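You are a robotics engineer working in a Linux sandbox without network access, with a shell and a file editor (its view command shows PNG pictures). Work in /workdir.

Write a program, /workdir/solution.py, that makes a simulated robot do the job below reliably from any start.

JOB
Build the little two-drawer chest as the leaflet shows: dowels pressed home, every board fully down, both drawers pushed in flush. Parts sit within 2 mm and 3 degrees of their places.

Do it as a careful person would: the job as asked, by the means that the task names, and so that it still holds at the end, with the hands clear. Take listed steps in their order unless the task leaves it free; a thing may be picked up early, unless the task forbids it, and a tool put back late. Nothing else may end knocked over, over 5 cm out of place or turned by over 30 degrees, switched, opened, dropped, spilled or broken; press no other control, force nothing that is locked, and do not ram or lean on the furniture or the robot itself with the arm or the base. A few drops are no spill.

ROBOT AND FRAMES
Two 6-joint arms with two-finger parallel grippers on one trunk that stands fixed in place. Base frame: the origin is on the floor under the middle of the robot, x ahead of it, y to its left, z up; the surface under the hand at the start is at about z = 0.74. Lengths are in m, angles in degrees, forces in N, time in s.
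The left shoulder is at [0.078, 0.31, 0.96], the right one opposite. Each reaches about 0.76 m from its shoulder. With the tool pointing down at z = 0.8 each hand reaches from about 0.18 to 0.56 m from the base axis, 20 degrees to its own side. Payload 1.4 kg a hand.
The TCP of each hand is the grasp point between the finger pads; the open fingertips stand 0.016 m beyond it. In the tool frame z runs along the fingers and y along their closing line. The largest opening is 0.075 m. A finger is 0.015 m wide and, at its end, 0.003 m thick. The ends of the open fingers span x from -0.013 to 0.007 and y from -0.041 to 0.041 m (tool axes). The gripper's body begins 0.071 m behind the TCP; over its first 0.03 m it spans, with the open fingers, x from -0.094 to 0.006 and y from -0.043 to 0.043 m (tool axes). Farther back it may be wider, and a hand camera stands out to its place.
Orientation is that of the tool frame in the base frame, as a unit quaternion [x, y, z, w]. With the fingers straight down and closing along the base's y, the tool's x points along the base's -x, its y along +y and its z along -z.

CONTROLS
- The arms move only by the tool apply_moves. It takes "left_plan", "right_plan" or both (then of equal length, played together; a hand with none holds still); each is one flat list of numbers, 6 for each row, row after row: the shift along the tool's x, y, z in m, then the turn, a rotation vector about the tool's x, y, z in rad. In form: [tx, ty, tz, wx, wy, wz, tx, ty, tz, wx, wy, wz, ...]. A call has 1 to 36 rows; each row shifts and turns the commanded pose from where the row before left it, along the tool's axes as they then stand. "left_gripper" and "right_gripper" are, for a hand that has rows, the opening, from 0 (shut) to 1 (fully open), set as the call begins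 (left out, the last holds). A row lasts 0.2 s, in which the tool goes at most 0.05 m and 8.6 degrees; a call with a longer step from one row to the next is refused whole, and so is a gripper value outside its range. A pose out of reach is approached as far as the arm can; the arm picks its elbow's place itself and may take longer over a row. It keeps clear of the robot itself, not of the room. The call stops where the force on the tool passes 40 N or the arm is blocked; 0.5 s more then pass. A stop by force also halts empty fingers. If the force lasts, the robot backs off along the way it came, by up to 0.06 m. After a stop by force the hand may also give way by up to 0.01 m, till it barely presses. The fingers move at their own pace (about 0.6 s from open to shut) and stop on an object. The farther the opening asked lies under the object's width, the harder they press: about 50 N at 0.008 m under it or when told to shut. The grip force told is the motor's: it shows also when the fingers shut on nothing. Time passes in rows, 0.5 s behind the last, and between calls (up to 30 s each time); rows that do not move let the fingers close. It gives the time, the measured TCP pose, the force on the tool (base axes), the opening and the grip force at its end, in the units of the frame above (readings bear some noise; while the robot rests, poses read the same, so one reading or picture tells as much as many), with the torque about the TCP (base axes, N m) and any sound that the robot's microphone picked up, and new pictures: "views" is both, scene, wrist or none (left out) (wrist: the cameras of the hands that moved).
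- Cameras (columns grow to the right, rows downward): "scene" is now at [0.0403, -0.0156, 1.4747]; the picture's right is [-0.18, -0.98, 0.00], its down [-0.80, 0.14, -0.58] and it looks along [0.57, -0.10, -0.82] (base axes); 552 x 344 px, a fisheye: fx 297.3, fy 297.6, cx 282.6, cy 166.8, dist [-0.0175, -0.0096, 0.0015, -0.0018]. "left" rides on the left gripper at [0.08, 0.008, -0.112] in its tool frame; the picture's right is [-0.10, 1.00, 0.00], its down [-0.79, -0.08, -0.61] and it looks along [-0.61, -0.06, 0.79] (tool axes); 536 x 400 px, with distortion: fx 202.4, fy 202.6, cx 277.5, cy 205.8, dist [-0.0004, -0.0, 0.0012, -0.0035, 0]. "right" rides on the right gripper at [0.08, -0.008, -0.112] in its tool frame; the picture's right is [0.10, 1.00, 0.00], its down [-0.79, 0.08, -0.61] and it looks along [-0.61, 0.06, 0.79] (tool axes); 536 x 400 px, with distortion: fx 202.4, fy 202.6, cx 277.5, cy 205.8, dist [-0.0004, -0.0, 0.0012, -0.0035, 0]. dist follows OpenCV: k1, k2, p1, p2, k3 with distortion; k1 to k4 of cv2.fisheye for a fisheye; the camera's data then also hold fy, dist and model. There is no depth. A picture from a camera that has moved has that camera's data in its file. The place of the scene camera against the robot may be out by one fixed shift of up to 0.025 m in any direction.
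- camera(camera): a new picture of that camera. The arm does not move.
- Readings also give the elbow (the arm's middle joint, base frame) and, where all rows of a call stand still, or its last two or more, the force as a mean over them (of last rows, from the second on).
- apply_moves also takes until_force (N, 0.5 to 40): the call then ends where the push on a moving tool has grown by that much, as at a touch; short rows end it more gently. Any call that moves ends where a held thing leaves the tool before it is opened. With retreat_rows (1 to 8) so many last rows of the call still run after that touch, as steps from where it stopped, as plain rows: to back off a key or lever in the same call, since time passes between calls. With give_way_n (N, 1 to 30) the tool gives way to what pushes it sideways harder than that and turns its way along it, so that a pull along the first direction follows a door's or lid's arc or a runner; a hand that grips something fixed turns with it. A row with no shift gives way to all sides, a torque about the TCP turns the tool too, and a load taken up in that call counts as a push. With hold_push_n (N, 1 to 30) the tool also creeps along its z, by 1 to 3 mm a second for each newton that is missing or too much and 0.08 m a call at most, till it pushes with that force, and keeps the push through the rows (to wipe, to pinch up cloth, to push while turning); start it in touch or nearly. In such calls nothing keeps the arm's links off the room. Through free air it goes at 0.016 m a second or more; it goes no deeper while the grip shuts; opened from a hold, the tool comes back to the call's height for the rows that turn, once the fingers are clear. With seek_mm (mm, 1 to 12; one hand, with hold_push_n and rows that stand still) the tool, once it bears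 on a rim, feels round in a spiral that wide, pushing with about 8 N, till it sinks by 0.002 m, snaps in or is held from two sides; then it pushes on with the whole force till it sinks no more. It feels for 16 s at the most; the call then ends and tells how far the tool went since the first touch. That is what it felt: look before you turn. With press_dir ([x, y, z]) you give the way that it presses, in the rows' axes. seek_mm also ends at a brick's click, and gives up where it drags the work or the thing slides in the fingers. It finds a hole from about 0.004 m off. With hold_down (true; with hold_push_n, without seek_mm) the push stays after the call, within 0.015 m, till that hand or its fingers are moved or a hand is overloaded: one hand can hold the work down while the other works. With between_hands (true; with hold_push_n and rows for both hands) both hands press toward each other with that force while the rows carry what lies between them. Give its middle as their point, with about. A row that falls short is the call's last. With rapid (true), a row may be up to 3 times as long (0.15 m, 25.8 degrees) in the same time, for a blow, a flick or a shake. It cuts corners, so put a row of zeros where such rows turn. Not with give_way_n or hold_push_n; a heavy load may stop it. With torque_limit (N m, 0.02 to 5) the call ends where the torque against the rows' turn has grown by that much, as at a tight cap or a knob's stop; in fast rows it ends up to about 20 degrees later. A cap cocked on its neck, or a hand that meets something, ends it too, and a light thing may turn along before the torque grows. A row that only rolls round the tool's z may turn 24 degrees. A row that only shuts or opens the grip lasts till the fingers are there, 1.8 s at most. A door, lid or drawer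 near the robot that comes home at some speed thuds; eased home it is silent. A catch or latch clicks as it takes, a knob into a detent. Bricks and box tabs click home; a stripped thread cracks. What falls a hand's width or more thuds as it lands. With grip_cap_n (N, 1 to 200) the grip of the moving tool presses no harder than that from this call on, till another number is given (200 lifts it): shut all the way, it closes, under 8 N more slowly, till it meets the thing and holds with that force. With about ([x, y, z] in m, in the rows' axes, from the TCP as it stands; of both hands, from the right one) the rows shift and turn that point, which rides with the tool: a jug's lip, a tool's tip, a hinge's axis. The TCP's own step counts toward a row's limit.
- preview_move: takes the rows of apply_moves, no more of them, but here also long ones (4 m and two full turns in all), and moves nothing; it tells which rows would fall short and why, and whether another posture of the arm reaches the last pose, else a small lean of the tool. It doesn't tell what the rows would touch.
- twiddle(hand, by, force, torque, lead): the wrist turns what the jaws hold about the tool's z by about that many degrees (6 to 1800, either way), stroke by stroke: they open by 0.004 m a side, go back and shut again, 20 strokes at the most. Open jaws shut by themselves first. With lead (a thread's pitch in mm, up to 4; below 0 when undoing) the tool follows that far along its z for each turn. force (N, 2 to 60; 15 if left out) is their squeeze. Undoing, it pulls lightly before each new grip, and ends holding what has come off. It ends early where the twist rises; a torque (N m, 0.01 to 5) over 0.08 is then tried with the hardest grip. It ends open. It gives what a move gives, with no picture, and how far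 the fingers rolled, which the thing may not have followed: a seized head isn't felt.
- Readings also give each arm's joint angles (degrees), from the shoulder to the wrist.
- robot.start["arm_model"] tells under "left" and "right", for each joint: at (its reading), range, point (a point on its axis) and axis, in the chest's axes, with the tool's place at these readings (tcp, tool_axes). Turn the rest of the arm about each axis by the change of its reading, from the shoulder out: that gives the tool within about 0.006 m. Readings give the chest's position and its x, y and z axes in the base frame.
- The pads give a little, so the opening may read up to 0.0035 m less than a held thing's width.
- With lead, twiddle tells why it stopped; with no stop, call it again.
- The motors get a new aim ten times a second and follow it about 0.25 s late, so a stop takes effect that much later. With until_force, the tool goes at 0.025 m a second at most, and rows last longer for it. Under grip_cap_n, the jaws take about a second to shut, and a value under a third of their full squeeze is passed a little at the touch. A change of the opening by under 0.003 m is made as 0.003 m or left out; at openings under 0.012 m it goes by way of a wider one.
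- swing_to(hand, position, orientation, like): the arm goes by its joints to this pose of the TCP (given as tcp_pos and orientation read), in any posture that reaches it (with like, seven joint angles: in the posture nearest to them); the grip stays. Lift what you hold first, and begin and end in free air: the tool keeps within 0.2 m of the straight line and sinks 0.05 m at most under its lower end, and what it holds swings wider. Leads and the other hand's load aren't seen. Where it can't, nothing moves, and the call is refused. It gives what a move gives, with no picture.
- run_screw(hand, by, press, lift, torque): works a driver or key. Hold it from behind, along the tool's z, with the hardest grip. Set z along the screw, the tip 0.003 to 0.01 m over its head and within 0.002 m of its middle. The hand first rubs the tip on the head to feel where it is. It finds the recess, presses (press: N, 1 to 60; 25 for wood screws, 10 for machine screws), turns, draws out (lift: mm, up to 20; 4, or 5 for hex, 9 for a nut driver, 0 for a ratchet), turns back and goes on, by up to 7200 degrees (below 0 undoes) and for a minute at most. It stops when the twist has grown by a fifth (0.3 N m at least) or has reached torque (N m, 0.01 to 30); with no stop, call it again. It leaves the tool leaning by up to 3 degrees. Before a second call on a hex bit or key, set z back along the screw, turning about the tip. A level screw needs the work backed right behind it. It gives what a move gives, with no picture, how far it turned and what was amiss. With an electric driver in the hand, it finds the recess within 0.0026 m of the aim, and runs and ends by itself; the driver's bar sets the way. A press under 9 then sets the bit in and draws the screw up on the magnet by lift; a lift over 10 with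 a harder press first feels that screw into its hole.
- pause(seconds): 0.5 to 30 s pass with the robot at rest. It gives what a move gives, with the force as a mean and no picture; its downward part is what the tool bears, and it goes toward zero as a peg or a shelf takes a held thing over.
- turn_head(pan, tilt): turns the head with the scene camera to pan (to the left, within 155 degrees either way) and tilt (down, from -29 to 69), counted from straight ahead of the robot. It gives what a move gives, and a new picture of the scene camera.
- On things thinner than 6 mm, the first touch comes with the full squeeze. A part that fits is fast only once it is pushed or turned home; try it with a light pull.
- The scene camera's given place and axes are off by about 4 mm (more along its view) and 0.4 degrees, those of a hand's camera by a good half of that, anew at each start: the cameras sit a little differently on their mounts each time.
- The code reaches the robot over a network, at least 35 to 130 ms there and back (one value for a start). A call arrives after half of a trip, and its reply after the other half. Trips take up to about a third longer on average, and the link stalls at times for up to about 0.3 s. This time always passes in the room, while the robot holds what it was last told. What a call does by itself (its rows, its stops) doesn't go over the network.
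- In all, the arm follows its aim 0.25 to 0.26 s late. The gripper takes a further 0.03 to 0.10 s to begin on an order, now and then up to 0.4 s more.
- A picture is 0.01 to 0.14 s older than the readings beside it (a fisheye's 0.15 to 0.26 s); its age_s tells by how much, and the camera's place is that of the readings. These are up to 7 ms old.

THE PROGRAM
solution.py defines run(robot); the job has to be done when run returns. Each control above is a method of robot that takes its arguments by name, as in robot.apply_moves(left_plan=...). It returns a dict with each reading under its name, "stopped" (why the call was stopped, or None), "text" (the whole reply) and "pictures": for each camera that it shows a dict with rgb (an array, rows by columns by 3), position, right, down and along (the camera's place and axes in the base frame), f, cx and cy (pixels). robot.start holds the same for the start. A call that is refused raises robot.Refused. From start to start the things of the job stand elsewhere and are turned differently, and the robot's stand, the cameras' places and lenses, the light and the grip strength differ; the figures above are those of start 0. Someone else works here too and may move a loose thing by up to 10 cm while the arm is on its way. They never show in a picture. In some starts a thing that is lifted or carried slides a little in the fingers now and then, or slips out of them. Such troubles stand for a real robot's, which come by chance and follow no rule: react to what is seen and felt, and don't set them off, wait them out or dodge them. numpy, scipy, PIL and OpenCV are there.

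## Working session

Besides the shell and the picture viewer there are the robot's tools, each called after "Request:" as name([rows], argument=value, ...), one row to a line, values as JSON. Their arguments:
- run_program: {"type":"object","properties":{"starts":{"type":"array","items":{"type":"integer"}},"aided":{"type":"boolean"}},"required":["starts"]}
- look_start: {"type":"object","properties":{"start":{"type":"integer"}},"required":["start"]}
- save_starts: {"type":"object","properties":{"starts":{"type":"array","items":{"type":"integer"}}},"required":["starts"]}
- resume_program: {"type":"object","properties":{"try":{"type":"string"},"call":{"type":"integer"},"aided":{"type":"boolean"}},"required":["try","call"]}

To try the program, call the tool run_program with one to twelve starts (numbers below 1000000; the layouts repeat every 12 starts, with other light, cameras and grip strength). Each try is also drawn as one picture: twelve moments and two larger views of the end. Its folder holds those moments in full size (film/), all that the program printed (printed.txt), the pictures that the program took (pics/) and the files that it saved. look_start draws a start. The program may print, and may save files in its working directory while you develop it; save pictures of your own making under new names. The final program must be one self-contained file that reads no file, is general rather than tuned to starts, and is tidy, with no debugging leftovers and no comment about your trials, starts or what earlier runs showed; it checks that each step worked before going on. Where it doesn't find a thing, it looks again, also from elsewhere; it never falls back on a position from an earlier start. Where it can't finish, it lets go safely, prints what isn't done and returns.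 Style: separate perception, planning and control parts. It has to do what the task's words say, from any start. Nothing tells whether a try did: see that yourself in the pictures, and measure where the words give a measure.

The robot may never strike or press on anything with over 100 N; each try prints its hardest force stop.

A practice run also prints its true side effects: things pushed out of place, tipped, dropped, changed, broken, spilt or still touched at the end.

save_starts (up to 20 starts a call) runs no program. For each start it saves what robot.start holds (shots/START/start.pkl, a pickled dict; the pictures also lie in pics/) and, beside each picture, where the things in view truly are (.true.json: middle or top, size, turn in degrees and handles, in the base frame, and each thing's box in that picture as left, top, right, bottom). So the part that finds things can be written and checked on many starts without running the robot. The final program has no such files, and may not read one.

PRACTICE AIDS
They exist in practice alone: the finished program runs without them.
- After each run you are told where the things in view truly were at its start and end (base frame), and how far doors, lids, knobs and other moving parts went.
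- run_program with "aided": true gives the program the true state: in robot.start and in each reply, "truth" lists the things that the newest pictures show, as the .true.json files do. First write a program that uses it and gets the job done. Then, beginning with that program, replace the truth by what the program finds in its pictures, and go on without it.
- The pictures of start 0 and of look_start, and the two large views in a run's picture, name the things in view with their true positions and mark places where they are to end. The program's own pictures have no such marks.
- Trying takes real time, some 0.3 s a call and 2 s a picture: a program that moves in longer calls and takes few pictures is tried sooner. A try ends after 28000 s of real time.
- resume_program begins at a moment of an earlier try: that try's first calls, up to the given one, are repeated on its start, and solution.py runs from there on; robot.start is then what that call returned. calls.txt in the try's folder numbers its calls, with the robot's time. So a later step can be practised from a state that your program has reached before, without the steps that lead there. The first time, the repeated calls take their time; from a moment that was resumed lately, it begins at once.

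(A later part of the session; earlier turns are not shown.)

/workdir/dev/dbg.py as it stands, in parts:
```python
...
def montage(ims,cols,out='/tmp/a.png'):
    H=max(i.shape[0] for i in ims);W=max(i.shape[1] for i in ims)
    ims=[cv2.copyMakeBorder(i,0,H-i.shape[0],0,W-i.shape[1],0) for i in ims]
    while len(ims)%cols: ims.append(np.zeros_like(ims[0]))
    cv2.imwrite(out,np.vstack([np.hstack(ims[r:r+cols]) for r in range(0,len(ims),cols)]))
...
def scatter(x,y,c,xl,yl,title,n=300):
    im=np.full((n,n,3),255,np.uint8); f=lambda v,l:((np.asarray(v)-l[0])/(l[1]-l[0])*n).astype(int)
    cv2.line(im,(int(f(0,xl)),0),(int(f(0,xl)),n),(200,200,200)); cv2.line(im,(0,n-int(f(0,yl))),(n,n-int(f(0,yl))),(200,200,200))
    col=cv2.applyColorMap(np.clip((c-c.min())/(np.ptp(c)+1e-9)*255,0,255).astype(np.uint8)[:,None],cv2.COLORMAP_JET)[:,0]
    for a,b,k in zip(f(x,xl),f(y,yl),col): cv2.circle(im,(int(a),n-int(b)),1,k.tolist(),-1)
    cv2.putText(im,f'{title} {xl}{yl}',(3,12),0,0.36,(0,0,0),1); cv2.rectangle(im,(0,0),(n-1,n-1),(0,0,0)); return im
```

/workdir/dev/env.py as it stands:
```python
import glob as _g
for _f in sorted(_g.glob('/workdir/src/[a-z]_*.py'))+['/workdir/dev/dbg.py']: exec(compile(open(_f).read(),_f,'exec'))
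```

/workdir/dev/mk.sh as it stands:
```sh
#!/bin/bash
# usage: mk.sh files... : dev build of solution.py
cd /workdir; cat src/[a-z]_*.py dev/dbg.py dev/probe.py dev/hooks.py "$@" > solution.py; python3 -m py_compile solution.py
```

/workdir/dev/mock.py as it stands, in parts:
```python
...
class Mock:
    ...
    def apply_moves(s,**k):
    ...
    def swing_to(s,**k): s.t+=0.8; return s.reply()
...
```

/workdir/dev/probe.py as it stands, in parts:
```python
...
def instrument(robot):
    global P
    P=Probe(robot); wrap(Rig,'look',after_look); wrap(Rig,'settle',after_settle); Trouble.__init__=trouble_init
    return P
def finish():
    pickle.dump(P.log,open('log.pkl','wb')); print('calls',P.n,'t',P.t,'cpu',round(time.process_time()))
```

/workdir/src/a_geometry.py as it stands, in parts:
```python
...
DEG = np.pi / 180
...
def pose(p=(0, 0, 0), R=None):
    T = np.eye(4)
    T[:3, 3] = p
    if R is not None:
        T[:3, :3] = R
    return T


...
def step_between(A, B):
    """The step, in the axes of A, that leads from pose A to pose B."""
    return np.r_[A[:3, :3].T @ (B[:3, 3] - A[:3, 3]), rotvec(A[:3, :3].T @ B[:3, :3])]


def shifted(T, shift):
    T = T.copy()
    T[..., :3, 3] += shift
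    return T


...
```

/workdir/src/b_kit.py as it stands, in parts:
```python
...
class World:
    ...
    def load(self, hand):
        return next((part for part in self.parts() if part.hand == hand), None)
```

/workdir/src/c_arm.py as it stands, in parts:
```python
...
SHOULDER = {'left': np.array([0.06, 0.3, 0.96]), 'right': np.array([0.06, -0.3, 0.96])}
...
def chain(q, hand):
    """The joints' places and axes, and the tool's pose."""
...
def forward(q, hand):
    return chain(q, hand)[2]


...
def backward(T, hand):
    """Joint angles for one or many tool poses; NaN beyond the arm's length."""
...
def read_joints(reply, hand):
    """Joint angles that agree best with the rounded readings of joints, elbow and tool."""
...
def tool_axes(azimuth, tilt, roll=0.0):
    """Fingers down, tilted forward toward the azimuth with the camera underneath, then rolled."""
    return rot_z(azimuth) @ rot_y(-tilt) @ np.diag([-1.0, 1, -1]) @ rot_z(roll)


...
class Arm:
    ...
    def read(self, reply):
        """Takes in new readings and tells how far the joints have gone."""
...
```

View /tmp/a.png

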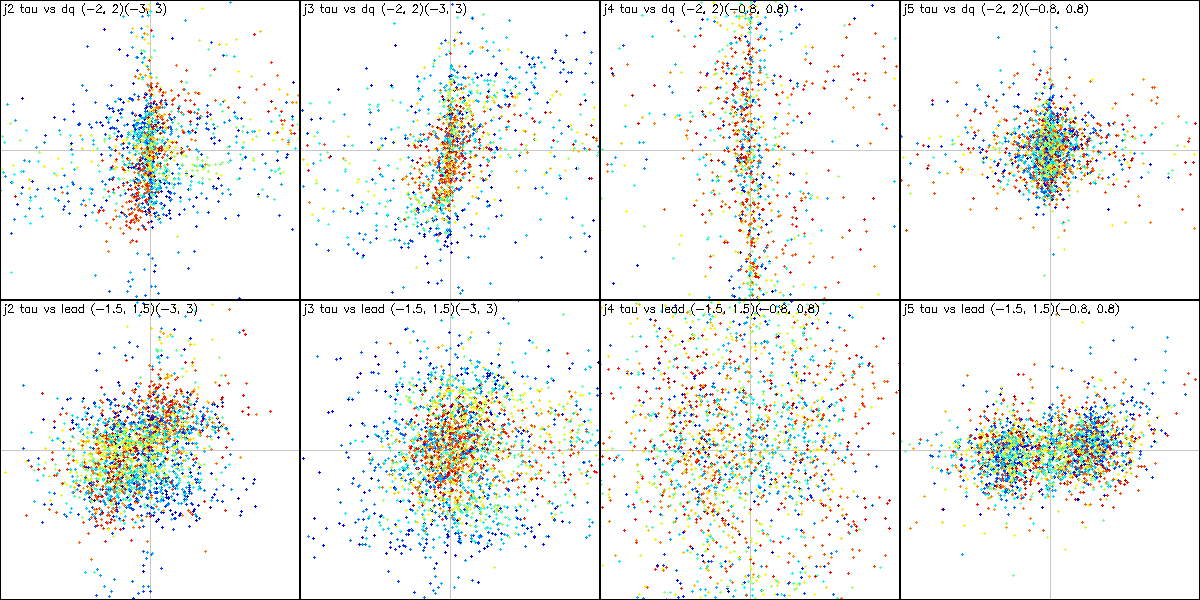

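```bash
cd /workdir; cat > dev/t40.py <<'EOF'
exec(open('dev/env.py').read())
D=pickle.load(open('/tmp/D2.pkl','rb'))
D=[d for d in D if 0.3*DEG<np.abs(d['path'][-1]-d['path'][0]).max()]
J=np.array([d['J'] for d in D]); lead=np.array([d['lead'] for d in D]); q=np.array([d['q1'] for d in D]); dq=np.array([d['q1']-d['q0'] for d in D]); dc=np.array([d['path'][-1]-d['path'][0] for d in D])
l0=np.array([d['path'][0]-d['q0'] for d in D])
rng=np.random.default_rng(0)
for lo,hi in ((25,50),(50,70),(70,110),(110,165)):
  for name,m in (('small',np.abs(dc).max(axis=1)<3*DEG),('big',np.abs(dc).max(axis=1)>=3*DEG)):
    s=(q[:,2]>lo*DEG)&(q[:,2]<hi*DEG)&m; l=lead[s]; sh=np.array([rng.permutation(c) for c in l.T]).T
    f=lambda l:(np.einsum('nij,nj->ni',J[s],l)[:,:3].std(axis=0)*1e3).round(1)
    print(lo,hi,name,s.sum(),'tcp lead',f(l),'shuffled',f(sh),'sd',(l.std(axis=0)/DEG).round(2),'corr23,24,34',np.corrcoef(l[:,1:4].T)[[0,0,1],[1,2,2]].round(2))
# regress the lead at the end of a move on simple features
for name,m in (('small',np.abs(dc).max(axis=1)<3*DEG),('big',np.abs(dc).max(axis=1)>=3*DEG)):
  last=np.array([d['path'][-1]-d['path'][max(-4,-len(d['path']))] for d in D])
  X=np.c_[np.tanh((dc+l0)[:,1:4]/(0.5*DEG)) if name=='small' else np.tanh(last[:,1:4]/(0.3*DEG)),l0[:,1:4]/DEG,np.ones(len(D))][m]
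  for j in (1,2,3):
    w=np.linalg.lstsq(X,lead[m,j]/DEG,rcond=None)[0]; print(name,j+1,w.round(2),'res',(lead[m,j]/DEG-X@w).std().round(2),'of',(lead[m,j]/DEG).std().round(2))
EOF
python3 dev/t40.py
```

```text
25 50 small 113 tcp lead [2.1 1.7 2.8] shuffled [3.8 2.9 5.1] sd [0.18 0.45 0.74 0.61 0.51 0.46] corr23,24,34 [-0.76  0.61 -0.72]
25 50 big 108 tcp lead [2.1 1.8 2.9] shuffled [3.7 2.9 5.4] sd [0.16 0.44 0.68 0.71 0.51 0.49] corr23,24,34 [-0.7   0.44 -0.72]
50 70 small 216 tcp lead [2.  1.8 2.9] shuffled [3.5 2.5 4.1] sd [0.19 0.37 0.54 0.56 0.52 0.47] corr23,24,34 [-0.5   0.27 -0.7 ]
50 70 big 266 tcp lead [2.  1.5 3.1] shuffled [3.4 2.3 4.1] sd [0.17 0.37 0.52 0.6  0.48 0.46] corr23,24,34 [-0.42  0.06 -0.73]
70 110 small 241 tcp lead [2.4 1.4 2.3] shuffled [3.1 2.1 3.1] sd [0.23 0.36 0.44 0.5  0.41 0.43] corr23,24,34 [-0.45  0.14 -0.65]
70 110 big 536 tcp lead [2.4 1.6 2.4] shuffled [3.3 2.7 3. ] sd [0.22 0.34 0.46 0.58 0.47 0.55] corr23,24,34 [-0.33 -0.17 -0.57]
110 165 small 249 tcp lead [2.8 1.6 3.2] shuffled [3.  3.1 4.7] sd [0.36 0.4  0.4  0.71 0.49 0.52] corr23,24,34 [-0.16 -0.29 -0.43]
110 165 big 274 tcp lead [2.5 1.5 3.1] shuffled [3.6 2.6 4. ] sd [0.29 0.38 0.44 0.72 0.5  0.56] corr23,24,34 [-0.35 -0.15 -0.44]
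small 2 [ 0.36  0.01  0.01  0.31 -0.05 -0.03 -0.06] res 0.2 of 0.39
small 3 [ 0.01  0.06 -0.04  0.03  0.64  0.06  0.03] res 0.35 of 0.51
small 4 [-0.01  0.06  0.55 -0.12 -0.21  0.15 -0.  ] res 0.3 of 0.6
big 2 [ 0.28  0.01  0.    0.24 -0.03  0.   -0.08] res 0.26 of 0.37
big 3 [ 0.02  0.1  -0.05  0.08  0.38 -0.    0.05] res 0.42 of 0.5
big 4 [ 0.04 -0.    0.55 -0.06 -0.08  0.16 -0.02] res 0.36 of 0.63
```

```bash
cd /workdir; cat > dev/t41.py <<'EOF'
exec(open('dev/env.py').read())
D=pickle.load(open('/tmp/D2.pkl','rb'))
ims=[]
for run,h in (('runs/025_start63','left'),('runs/025_start66','left'),('runs/025_start68','right')):
    E=[d for d in D if d['run']==run and d['h']==h]
    i=np.array([d['i'] for d in E]); 
    # hub (wrist centre) offset with the sticking of the first joints left in
    def hub(q): return chain(q,h)[0][3]
    off=np.array([hub(d['path'][-1])-hub(d['q1']) for d in E])*1e3
    L=pickle.load(open(run+'/log.pkl','rb')); sw=[n for n,e in enumerate(L) if e[0]=='swing_to' and e[1]['hand']==h]
    im=np.full((330,1300,3),255,np.uint8); a=i[0]+40 if h=='left' else 100; sc=1300/330
    for n in sw: cv2.line(im,(int((n-a)*sc),0),(int((n-a)*sc),330),(180,180,180))
    for k,c in enumerate(((0,0,255),(0,150,0),(255,0,0))):
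        cv2.line(im,(0,55+110*k),(1300,55+110*k),(200,200,200))
        for n,v,d in zip(i,off[:,k],E): cv2.circle(im,(int((n-a)*sc),int(55+110*k-v*9)),2 if len(d['path'])>2 else 1,c,-1)
    ims.append(im)
montage(ims,1)
EOF
python3 dev/t41.py
```

```text
(no output)
```

View /tmp/a.png

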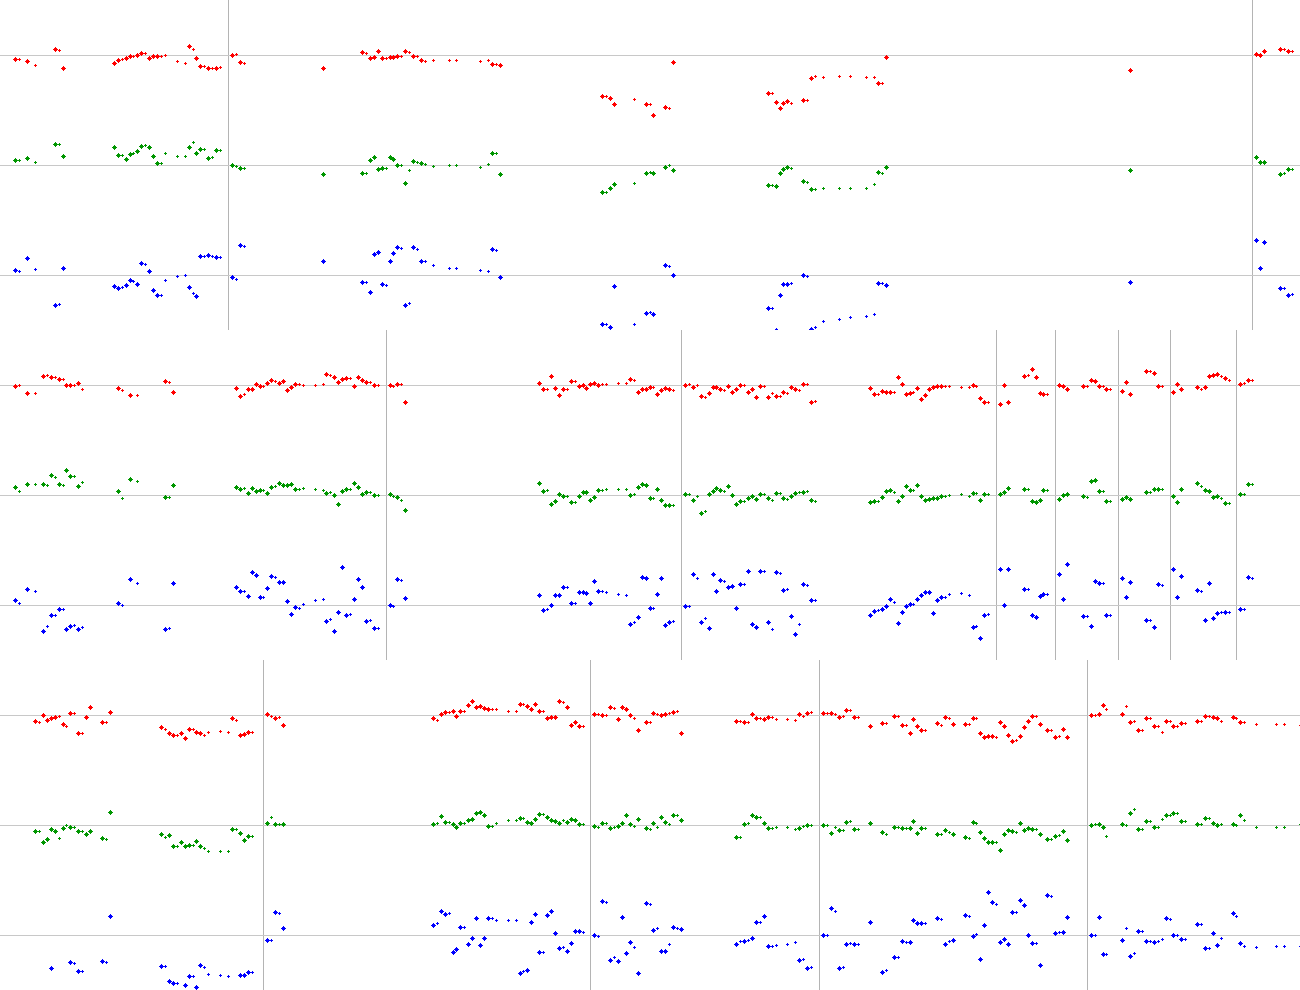

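```bash
cd /workdir; cat > dev/t42.py <<'EOF'
exec(open('dev/env.py').read())
D=pickle.load(open('/tmp/D2.pkl','rb'))
R=[]
for d in D:
    h=d['h']; p=d['path']; r=np.hypot(*(chain(d['q1'],h)[0][4]-SHOULDER[h])[:2])
    T=[forward(q,h) for q in p]; st=np.array([step_between(a,b) for a,b in zip(T,T[1:])])
    n=len(st); nz=int((np.abs(st).max(axis=1)>1e-6).sum())
    ch=((p[-1]-d['q1'])-(p[0]-d['q0']))[0]*r*1e3; dc=(p[-1]-p[0])[0]*r*1e3
    R.append((n,nz,np.linalg.norm(st[:,:3],axis=1).sum()*1e3,np.linalg.norm(st[:,3:],axis=1).sum()/DEG,ch,dc,r,(d['q1']-d['q0'])[0]*r*1e3))
R=np.array(R); n,nz,ln,rot,ch,dc,r,dq=R.T
print('by moving rows (|dc|<0.3 or all)')
for a,b in ((0,0),(1,1),(2,2),(3,3),(4,5),(6,9),(10,20),(21,40)):
    s=(nz>=a)&(nz<=b); z=s&(np.abs(dc)<0.05); print(a,b,s.sum(),ch[s].std().round(2) if s.any() else '', z.sum(), ch[z].std().round(2) if z.any() else '')
print('by length')
for a,b in ((0.01,1),(1,2),(2,4),(4,8),(8,16),(16,40),(40,150),(150,2000)):
    s=(ln>=a)&(ln<b); z=s&(np.abs(dc)<0.05); print(a,b,s.sum(),ch[s].std().round(2),z.sum(),ch[z].std().round(2) if z.any() else '')
s=(ln<12)&(nz>0)
montage([scatter(dc[s],dq[s],ln[s],(-4,4),(-4,4),'dq vs dc lateral mm',450),scatter(np.log10(ln+.1),ch,nz,(-1.2,3.3),(-4,4),'change vs log len',450)],2)
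EOF
python3 dev/t42.py
```

```text
by moving rows (|dc|<0.3 or all)
0 0 1395 0.25 1395 0.25
1 1 191 0.52 25 0.53
2 2 330 0.62 83 0.47
3 3 333 0.67 83 0.57
4 5 339 0.73 47 0.5
6 9 460 0.8 57 0.71
10 20 219 1.16 11 0.55
21 40 230 1.79 0 
by length
0.01 1 45 0.27 6 0.27
1 2 115 0.59 28 0.52
2 4 227 0.59 54 0.46
4 8 397 0.61 94 0.56
8 16 146 0.78 26 0.56
16 40 539 0.77 66 0.63
40 150 274 0.9 32 0.64
150 2000 359 1.61 0 
```

View /tmp/a.png

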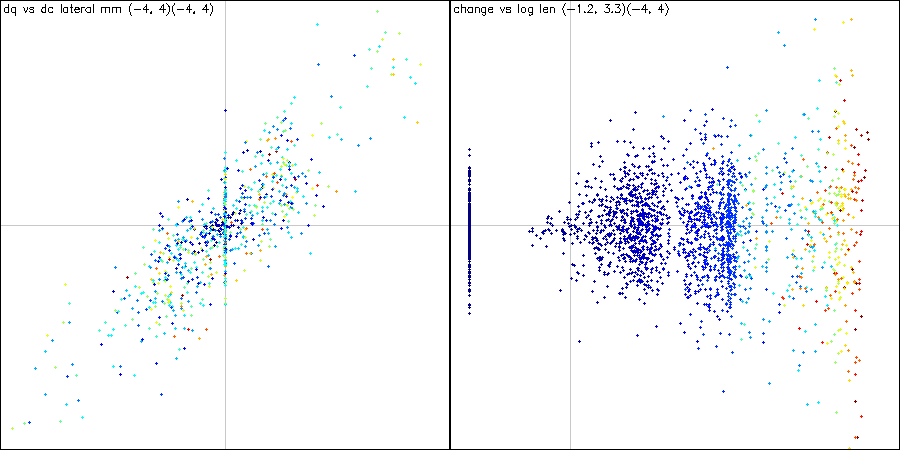

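```bash
cd /workdir; cat > dev/x8.py <<'EOF'
def run(robot):
    instrument(robot); rng=np.random.default_rng(1); h='right'; out=[]
    T0=pose([0.52,-0.28,0.95],tool_axes(0,20*DEG))
    def swing(T): return P.swing_to(hand=h,position=T[:3,3].tolist(),orientation=Rotation.from_matrix(T[:3,:3]).as_quat().tolist())
    for mode in ('swing','one','tiny','swing','two'):
        r=swing(T0); T=T0
        for i in range(24):
            G=shifted(T0,rng.normal(size=3)*0.0016); s=step_between(T,G); T=G
            n={'one':1,'tiny':14,'two':2}.get(mode)
            r=swing(T) if mode=='swing' else P.apply_moves(right_plan=np.tile(s/n,n).tolist()+[0.0]*6)
            out.append((mode,backward(T,h),read_joints(r,h),r['t']))
    pickle.dump(out,open('out.pkl','wb')); finish()
EOF
dev/mk.sh dev/x8.py
```

```text
(no output)
```

Request:
run_program(starts=[0])

```text
start 0: the program ran to its end; ended at 178 s after 125 calls; force stops 0; side effects: none; picture: runs/026_start0/film.png
truly, at the start (base frame, m): chest plinth middle [0.62, 0.015, 0.757], turned -90.0 degrees; chest side middle [0.535, 0.294, 0.791], turned -90.0 degrees; chest partition middle [0.528, 0.2, 0.791], turned -90.0 degrees; chest side middle [0.535, 0.247, 0.791], turned -90.0 degrees; hardboard back middle [0.535, 0.337, 0.786], turned 0.0 degrees; chest top middle [0.435, 0.015, 0.794], turned -90.0 degrees; trinket drawer middle [0.451, -0.265, 0.785], turned -90.0 degrees; trinket drawer middle [0.623, -0.265, 0.785], turned -90.0 degrees; fluted dowel middle [0.51, -0.143, 0.753], turned 88.0 degrees; fluted dowel middle [0.46, -0.189, 0.753], turned 73.0 degrees; fluted dowel middle [0.709, -0.187, 0.753], turned 15.0 degrees; fluted dowel middle [0.67, -0.186, 0.753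], turned -4.0 degrees; fluted dowel middle [0.737, -0.126, 0.744], turned 5.0 degrees; fluted dowel middle [0.534, -0.136, 0.753], turned 57.0 degrees; blue work board middle [0.535, 0.015, 0.757], turned -90.0 degrees; purple t-shirt middle [0.579, 0.557, 0.773], its own corners (two of the hem, then the upper outer ends) [[0.601, 0.501, 0.741], [0.554, 0.551, 0.741], [0.59, 0.663, 0.744], [0.615, 0.585, 0.741]], the middle of its top edge [0.609, 0.57, 0.802], 18% lying open
truly, at the end (base frame, m): chest plinth middle [0.62, 0.015, 0.757], turned -90.0 degrees; chest side middle [0.535, 0.294, 0.791], turned -90.0 degrees; chest partition middle [0.528, 0.2, 0.791], turned -90.0 degrees; chest side middle [0.535, 0.247, 0.791], turned -90.0 degrees; hardboard back middle [0.535, 0.337, 0.786], turned 0.0 degrees; chest top middle [0.435, 0.015, 0.794], turned -90.0 degrees; trinket drawer middle [0.451, -0.265, 0.785], turned -90.0 degrees; trinket drawer middle [0.623, -0.265, 0.785], turned -90.0 degrees; fluted dowel middle [0.51, -0.143, 0.753], turned 88.0 degrees; fluted dowel middle [0.46, -0.189, 0.753], turned 73.0 degrees; fluted dowel middle [0.709, -0.187, 0.753], turned 15.0 degrees; fluted dowel middle [0.67, -0.186, 0.753], turned -4.0 degrees; fluted dowel middle [0.737, -0.126, 0.744], turned 5.0 degrees; fluted dowel middle [0.534, -0.136, 0.753], turned 57.0 degrees; folded teal t-shirt middle [0.56, -0.483, 0.771], turned -89.0 degrees; folded teal t-shirt middle [0.568, -0.478, 0.75], turned -91.0 degrees
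calls 125 t 177.5 cpu 1
```

```bash
cd /workdir; ls; ls dev src; wc -l src/*.py; cat dev/x8.py
```

```text
__pycache__
dev
pics
runs
shots
solution.py
src
start0
tmp
dev:
bot1.py
cal1.py
cal2.py
cal3.py
cell0.py
cr.py
crop.py
dbg.py
e1.py
e2.py
e3.py
e4.py
e5.py
e6.py
e7.py
ed.py
env.py
fitkin.py
fr.py
geo.py
hooks.py
jt.py
kin.py
lg.sh
lib0.py
mk.sh
mk_all.sh
mock.py
mock2.py
mont.py
probe.py
replay.py
ser.py
stiff.py
t1.py
t10.py
t11.py
t12.py
t13.py
t14.py
t2.py
t20.py
t21.py
t22.py
t23.py
t24.py
t25.py
t26.py
t27.py
t28.py
t29.py
t3.py
t30.py
t31.py
t32.py
t33.py
t34.py
t35.py
t36.py
t37.py
t38.py
t39.py
t4.py
t40.py
t41.py
t42.py
t5.py
t6.py
t7.py
t8.py
t9.py
view.py
x1.py
x2.py
x3.py
x4.py
x5.py
x6.py
x7.py
x8.py
y1.py
y2.py
y3.py

src:
a_geometry.py
b_kit.py
c_arm.py
d_vision.py
e_calibration.py
f_search.py
g_grips.py
h_planner.py
i_control.py
j_survey.py
k_board.py
l_dowels.py
m_carcass.py
n_drawers.py
z_job.py
   112 src/a_geometry.py
   124 src/b_kit.py
   135 src/c_arm.py
   350 src/d_vision.py
    97 src/e_calibration.py
   223 src/f_search.py
   151 src/g_grips.py
   307 src/h_planner.py
   214 src/i_control.py
   131 src/j_survey.py
   192 src/k_board.py
   269 src/l_dowels.py
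   117 src/m_carcass.py
    96 src/n_drawers.py
    84 src/z_job.py
  2602 total
def run(robot):
    instrument(robot); rng=np.random.default_rng(1); h='right'; out=[]
    T0=pose([0.52,-0.28,0.95],tool_axes(0,20*DEG))
    def swing(T): return P.swing_to(hand=h,position=T[:3,3].tolist(),orientation=Rotation.from_matrix(T[:3,:3]).as_quat().tolist())
    for mode in ('swing','one','tiny','swing','two'):
        r=swing(T0); T=T0
        for i in range(24):
            G=shifted(T0,rng.normal(size=3)*0.0016); s=step_between(T,G); T=G
            n={'one':1,'tiny':14,'two':2}.get(mode)
            r=swing(T) if mode=='swing' else P.apply_moves(right_plan=np.tile(s/n,n).tolist()+[0.0]*6)
            out.append((mode,backward(T,h),read_joints(r,h),r['t']))
    pickle.dump(out,open('out.pkl','wb')); finish()
```

```bash
cd /workdir; cat src/a_geometry.py src/b_kit.py src/c_arm.py
```

```text
"""Builds the two-drawer chest of the leaflet with a two-armed robot.

The work is described in the frame of the blue work board (x away from the robot, y to the
left, z up from the board's face).  The parts of the program are: geometry and kit, arm model,
perception, planning, control, and the steps of the job.
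"""
import copy
import functools
import itertools

import cv2
import numpy as np
from scipy.spatial.transform import Rotation

MM = 0.001
DEG = np.pi / 180
HANDS = ('left', 'right')


class Trouble(Exception):
    """A step could not be done the way it was tried."""


# ======================================================================================
# Geometry
# ======================================================================================

def rot_x(a):
    c, s = np.cos(a), np.sin(a)
    return np.array([[1, 0, 0], [0, c, -s], [0, s, c]])


def rot_y(a):
    c, s = np.cos(a), np.sin(a)
    return np.array([[c, 0, s], [0, 1, 0], [-s, 0, c]])


def rot_z(a):
    c, s = np.cos(a), np.sin(a)
    return np.array([[c, -s, 0], [s, c, 0], [0, 0, 1]])


def rot_about(vector):
    return cv2.Rodrigues(np.asarray(vector, float))[0]


def rotvec(R):
    return Rotation.from_matrix(R).as_rotvec()


def pose(p=(0, 0, 0), R=None):
    T = np.eye(4)
    T[:3, 3] = p
    if R is not None:
        T[:3, :3] = R
    return T


def inverse(T):
    return np.linalg.inv(T)


def apply(T, points):
    """One or many points, moved by one or many poses."""
    points = np.asarray(points)
    shift = T[..., :3, 3] if T.ndim == 2 or points.ndim == 1 else T[..., None, :3, 3]
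    return points @ np.swapaxes(T[..., :3, :3], -1, -2) + shift


def step_pose(step):
    """Pose of a small step: a shift and a rotation vector."""
    return pose(step[:3], rot_about(step[3:]))


def step_between(A, B):
    """The step, in the axes of A, that leads from pose A to pose B."""
    return np.r_[A[:3, :3].T @ (B[:3, 3] - A[:3, 3]), rotvec(A[:3, :3].T @ B[:3, :3])]


def shifted(T, shift):
    T = T.copy()
    T[..., :3, 3] += shift
    return T


def raised(T, height):
    return shifted(T, (0, 0, height))


def blend(A, B, share):
    return A @ step_pose(share * step_between(A, B))


def unit(v):
    v = np.asarray(v, float)
    return v / np.linalg.norm(v, axis=-1, keepdims=True)


def heading(T):
    return np.arctan2(T[1, 0], T[0, 0])


def surface(lo, hi, spacing):
    """Points on the faces of a box."""
    counts = np.maximum(np.ceil((hi - lo) / spacing).astype(int), 1)
    cells = np.stack(np.meshgrid(*(np.arange(n + 1) for n in counts)), axis=-1).reshape(-1, 3)
    return lo + (hi - lo) * cells[np.any((cells == 0) | (cells == counts), axis=1)] / counts


def spread(x, y, z, rx, ry, rz):
    """Covariance of a pose from standard deviations in millimetres and degrees."""
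    return np.diag(np.square([x * MM, y * MM, z * MM, rx * DEG, ry * DEG, rz * DEG]))


# ======================================================================================
# The kit: shapes of the parts, in millimetres, each in its own frame
# ======================================================================================

OTHER, WHITE, BLUE, WOOD, PINK, BLACK, BROWN, GREY = range(8)


class Part:
    """A rigid thing, and where it is.

    Its outline comes from boxes and from round pieces (pins, holes); the bulk lists further
    boxes that only take up room.  A held part has a hand, and a grip: its pose in that tool's frame.
    """

    def __init__(self, name, boxes=(), rounds=(), bulk=(), at=None, edges=True):
        self.name = name
        self.boxes, self.bulk = ([(np.array(b[0:6:2]) * MM, np.array(b[1:6:2]) * MM, b[6]) for b in group]
                                 for group in (boxes, bulk))
        self.rounds = [(points * MM, colour) for points, colour in rounds]
        self.edges = edges
        self.pose = np.eye(4) if at is None else at
        self.cov = spread(0.4, 0.4, 0.2, 0.1, 0.1, 0.2)
        self.hand = None
        self.grip = None
        self.mounted = self.home = False

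    def doubt(self, cov, frame=None):
        """Sets how uncertain the pose is, along and about the axes of a frame (or of the board, at the part)."""
        local = inverse(self.pose) @ (pose(self.pose[:3, 3]) if frame is None else frame)
        turn = np.kron(np.eye(2), local[:3, :3])
        turn[:3, 3:] = np.cross(local[:3, 3], local[:3, :3].T).T
        self.cov = turn @ cov @ turn.T

    def shell(self, spacing=0.015):
        """Points all over the part, in its own frame."""
        return np.vstack([surface(lo, hi, spacing) for lo, hi, _ in self.boxes + self.bulk])


def turned(profile, x=0.0, y=0.0):
    """Points on an upright round piece; the profile lists (height, radius)."""
    a = np.arange(16) * np.pi / 8
    return np.vstack([np.c_[x + r * np.cos(a), y + r * np.sin(a), np.full(16, z)] for z, r in profile])


PEGS = (-42, 30)
PLINTH_X, PLINTH_TOP = 85, 17
HOLES = [(PLINTH_X + x, y) for y in (-127.5, 0, 127.5) for x in PEGS]
HOLDER_Y = -178
HOLDER_HOLES = [(x, HOLDER_Y) for x in (-100, -60, -20, 20, 60, 100)]
UPRIGHTS = {'partition': (54.2, 185, 0), 'right side': (67.5, 232, -127.5), 'left side': (67.5, 279, 127.5)}
BACK_Y = 322
RACKS = [(y, 40, 8) for _, y, _ in UPRIGHTS.values()] + [(BACK_Y, 75, 2)]
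TABLE = -9
RAILS_END = -150 * MM


def make_board():
    """The work board with all that is fixed to it: the plinth, a dowel holder, rails and clips."""
    holes = [(turned([(PLINTH_TOP, 4.2)], x, y), BLACK) for x, y in HOLES]
    rails = [(-150, -50, y - 6, y + 6, 0, 25, BLACK) for y in (-70, 70)]
    clips = [(a * x - 8, a * x + 8, y + b * (half + 3) - 3, y + b * (half + 3) + 3, 0, 16, BLACK)
             for y, x, half in RACKS for a in (-1, 1) for b in (-1, 1)]
    boxes = [(-180, 180, -350.3, 350.3, -8, -0.7, BLUE), (17.6, 152.4, -134.8, 134.8, 2.5, 16.8, WHITE),
             (-120, 120, -193.3, -163, 0.5, 11.3, BLACK)]
    return Part('work board', boxes, holes, rails + clips)


def make_upright(name):
    rear, y, _ = UPRIGHTS[name]
    pins = [(turned([(75, 4), (82.5, 4), (84.7, 2.5)], x), WOOD) for x in PEGS]
    return Part(name, [(-67.5, rear, -7.4, 7.4, 0.5, 74.7, WHITE)], pins,
                [(x - 4, x + 4, -4, 4, 75, 85, WOOD) for x in PEGS], pose((0, y * MM, 0)))


def make_back():
    return Part('back', [(-124.5, 124.5, -1.4, 1.4, -0.3, 73.2, BROWN)], at=pose((0, BACK_Y * MM, 0)))


def make_top():
    return Part('top', [(-67.4, 67.4, -134.8, 134.8, 0.3, 14.8, WHITE), (55.6, 67.4, -134.8, 134.8, 14.8, 40, WHITE)],
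                at=pose((-0.1, 0, 0.025)))


def make_drawer(at):
    """A drawer; its frame is at the middle of the front's lower edge, with x toward the back."""
    boxes = [(0, 7.8, -55.1, 55.1, 0.5, 72.8, PINK), (7.8, 116.5, -55.1, -50.2, 0, 62.8, WOOD), (7.8, 116.5, 50.2, 55.1, 0, 62.8, WOOD),
             (113.7, 118.7, -52.5, 52.5, 0, 62.8, WOOD), (7.8, 113.7, -50.2, 50.2, 0, 4.2, WOOD)]
    knob = turned([(-20, 5), (-16, 8.5), (-12, 4.5)])[:, ::-1] + [0, 0, 39]
    return Part('drawer', boxes, [(knob, WOOD)], [(-20, 0, -8.5, 8.5, 30.5, 47.5, WOOD)], at)


def make_dowel(at):
    """A dowel; its frame is in its middle, with z along it."""
    shape = turned([(-15, 2.6), (-13.3, 4), (13.3, 4), (15, 2.6)])
    return Part('dowel', rounds=[(shape, WOOD)], bulk=[(-3.8, 3.8, -3.8, 3.8, -15, 15, WOOD)], at=at)


def make_room(distance):
    """The table, and the space taken by the leaflets, by things beside the board and by the robot."""
    trunk = 160 - distance / MM
    return Part('room', [(-215, 600, -900, 900, -60, TABLE, GREY)], edges=False, bulk=[
        (265, 600, -900, 900, TABLE, 260, OTHER), (-215, 270, 395, 900, TABLE, 70, OTHER),
        (-215, 270, -900, -395, TABLE, 70, OTHER), (trunk - 200, trunk, -900, 900, -300, 700, OTHER)])


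class World:
    """What is known of the things on the table."""

    def __init__(self):
        self.room, self.board = None, make_board()
        self.uprights = [make_upright(name) for name in UPRIGHTS]
        self.back, self.top = make_back(), make_top()
        self.drawers, self.dowels = [], []

    def parts(self):
        return [self.board, *self.uprights, self.back, self.top, *self.drawers, *self.dowels]

    def loose_dowels(self):
        return [dowel for dowel in self.dowels if not dowel.home and not dowel.hand]

    def load(self, hand):
        return next((part for part in self.parts() if part.hand == hand), None)


# ======================================================================================
# The arms: kinematics in the robot's base frame, and the shape of a hand
# ======================================================================================

SHOULDER = {'left': np.array([0.06, 0.3, 0.96]), 'right': np.array([0.06, -0.3, 0.96])}
SHOULDER_OUT, UPPER_ARM, FOREARM, FOREARM_BEND, WRIST = 0.0191, 0.264, 0.2531, 0.2398, 0.0748
TOOL = np.array([0.0441, 0, 0.1654])
JOINT_LOW = np.array([-120, -60, 27, -81, -80, -110]) * DEG
JOINT_HIGH = np.array([120, 105, 165, 81, 80, 110]) * DEG
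STIFFNESS = np.array([350, 350, 350, 20, 20, 20.0])
STICKING = np.array([0.06, 0.28, 0.1, 0.45, 0.4, 0.38]) * DEG
FULL_OPENING = 0.075
TIP = 0.016


def chain(q, hand):
    """The joints' places and axes, and the tool's pose."""
    R1 = rot_z(q[0])
    R2, R3, R4 = R1 @ rot_y(q[1]), R1 @ rot_y(q[1] + q[2] - FOREARM_BEND), R1 @ rot_y(q[1] + q[2] + q[3])
    R6 = R4 @ rot_x(q[4]) @ rot_z(q[5])
    shoulder = SHOULDER[hand] + SHOULDER_OUT * R1[:, 0]
    elbow = shoulder + UPPER_ARM * R2[:, 2]
    wrist = elbow + FOREARM * R3[:, 2]
    hub = wrist + WRIST * R4[:, 2]
    places = np.array([SHOULDER[hand], shoulder, elbow, wrist, hub, hub])
    axes = np.array([R1[:, 2], R1[:, 1], R1[:, 1], R1[:, 1], R4[:, 0], R6[:, 2]])
    return places, axes, pose(hub + R6 @ TOOL, R6)


def forward(q, hand):
    return chain(q, hand)[2]


def jacobian(q, hand, point=(0, 0, 0)):
    """Shift and turn (base axes) of a point of the tool for a turn of each joint."""
    places, axes, tool = chain(q, hand)
    return np.vstack([np.cross(axes, apply(tool, point) - places).T, axes.T])


def backward(T, hand):
    """Joint angles for one or many tool poses; NaN beyond the arm's length."""
    R = T[..., :3, :3]
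    hub = T[..., :3, 3] - R @ TOOL - SHOULDER[hand]
    q0 = np.arctan2(hub[..., 1], hub[..., 0])
    c, s = np.cos(q0)[..., None], np.sin(q0)[..., None]
    ahead, aside = c * R[..., 0, :] + s * R[..., 1, :], c * R[..., 1, :] - s * R[..., 0, :]
    pitch = np.arctan2(ahead[..., 2], R[..., 2, 2]) % (2 * np.pi)
    out = np.hypot(hub[..., 0], hub[..., 1]) - SHOULDER_OUT - WRIST * np.sin(pitch)
    up = hub[..., 2] - WRIST * np.cos(pitch)
    cosine = (out ** 2 + up ** 2 - UPPER_ARM ** 2 - FOREARM ** 2) / (2 * UPPER_ARM * FOREARM)
    bend = np.where(np.abs(cosine) < 1, np.arccos(np.clip(cosine, -1, 1)), np.nan)
    q1 = np.arctan2(out, up) - np.arctan2(FOREARM * np.sin(bend), UPPER_ARM + FOREARM * np.cos(bend))
    q2 = bend + FOREARM_BEND
    return np.stack([q0, q1, q2, pitch - q1 - q2, -np.arcsin(np.clip(aside[..., 2], -1, 1)),
                     np.arctan2(aside[..., 0], aside[..., 1])], axis=-1)


def read_joints(reply, hand):
    """Joint angles that agree best with the rounded readings of joints, elbow and tool."""
    angles = reply[hand + '_joint angles']
    side = -1 if hand == 'left' else 1
    q = np.array([side * angles[0], angles[1], angles[3], angles[4], side * (angles[5] - 90), side * angles[6]]) * DEG
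    places, axes, tool = chain(q, hand)
    elbow = np.cross(axes, places[2] - places).T * [1, 1, 0, 0, 0, 0]
    turn = Rotation.from_quat(reply[hand + '_orientation']).as_matrix() @ tool[:3, :3].T
    J = np.vstack([np.eye(6), jacobian(q, hand), elbow[:2]])
    gap = np.r_[np.zeros(6), reply[hand + '_tcp_pos'] - tool[:3, 3], rotvec(turn), (reply[hand + '_elbow'] - places[2])[:2]]
    weight = 1 / np.r_[[0.04 * DEG] * 6, [0.06 * MM] * 3, [0.05 * DEG] * 3, [0.12 * MM] * 2]
    return q + np.linalg.lstsq(J * weight[:, None], gap * weight, rcond=None)[0]


def joint_room(q):
    """How far the nearest joint is from its limit; negative if beyond it or out of reach."""
    return np.nan_to_num(np.minimum(q - JOINT_LOW, JOINT_HIGH - q), nan=-1.0).min(axis=-1)


def tool_axes(azimuth, tilt, roll=0.0):
    """Fingers down, tilted forward toward the azimuth with the camera underneath, then rolled."""
    return rot_z(azimuth) @ rot_y(-tilt) @ np.diag([-1.0, 1, -1]) @ rot_z(roll)


# Along a finger, in millimetres: z in the tool frame, x of its back edge, its thickness.
FINGER = np.array([(16, -6, 3), (12, -10, 3.7), (8, -13.5, 4.5), (0, -20.5, 6.2), (-10, -30, 9.5), (-20, -41, 12.5),
                   (-32, -58, 16), (-42, -80, 19), (-54, -94, 23), (-68, -94, 25)])
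FINGER_FRONT = 6
HAND_BOXES = [(-94, 7, -44, 44, -101, -68, BLACK), (-76, -12, -32, 32, -200, -101, BLACK),
              (-12, 70, -10, 10, -134, -122, BLACK), (66, 100, -22, 22, -138, -114, BLACK), (72, 92, -22, 22, -114, -104, BLACK)]


def hand_boxes(width):
    """Boxes round a hand that is open this wide."""
    half = width / MM / 2
    boxes = list(HAND_BOXES)
    for (z1, front, thin), (z0, back, thick) in zip(FINGER[:-1], FINGER[1:]):
        outer, edge = half + (thin + thick) / 2, (front + back) / 2
        boxes += [(edge, FINGER_FRONT, low, high, z0, z1, BLACK) for low, high in ((half, outer), (-outer, -half))]
    return boxes


def make_hand(hand, width, at):
    part = Part(hand + ' hand', hand_boxes(width), at=at, edges=False)
    part.hand = hand
    return part


def make_fingertips(width, at):
    """The ends of both fingers, as their camera sees them."""
    half = width / MM / 2 + 0.4
    corners = np.array([(x, half + y, z) for z, back, thick in ((16, -5.5, 2.75), (2, -18.5, 5.5))
                        for x in (back, 5.2) for y in (0, thick)])
    return Part('fingertips', rounds=[(corners * [1, side, 1], BLACK) for side in (1, -1)], at=at)


class Arm:
    """One arm: its readings, its command, the side of its gears' play, and the sag of its joints."""

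    def __init__(self, hand, reply):
        self.hand = hand
        self.q = self.command = read_joints(reply, hand)
        self.command_known = True
        self.sense, self.sag = np.zeros(6), np.zeros(6)
        self.read(reply)

    def read(self, reply):
        """Takes in new readings and tells how far the joints have gone."""
        before, self.q = self.q, read_joints(reply, self.hand)
        moved = self.q - before
        self.sense = np.clip(self.sense + moved / (0.12 * DEG) * (np.abs(moved) > 0.07 * DEG), -1, 1)
        lead = self.command - self.q
        self.sag = np.clip(self.sag, lead - 1.3 * STICKING, lead + 1.3 * STICKING)
        self.width = reply[self.hand + '_width']
        self.force = np.array(reply.get(self.hand + '_mean force', reply[self.hand + '_wrist_force']))
        return np.linalg.norm(moved)
```

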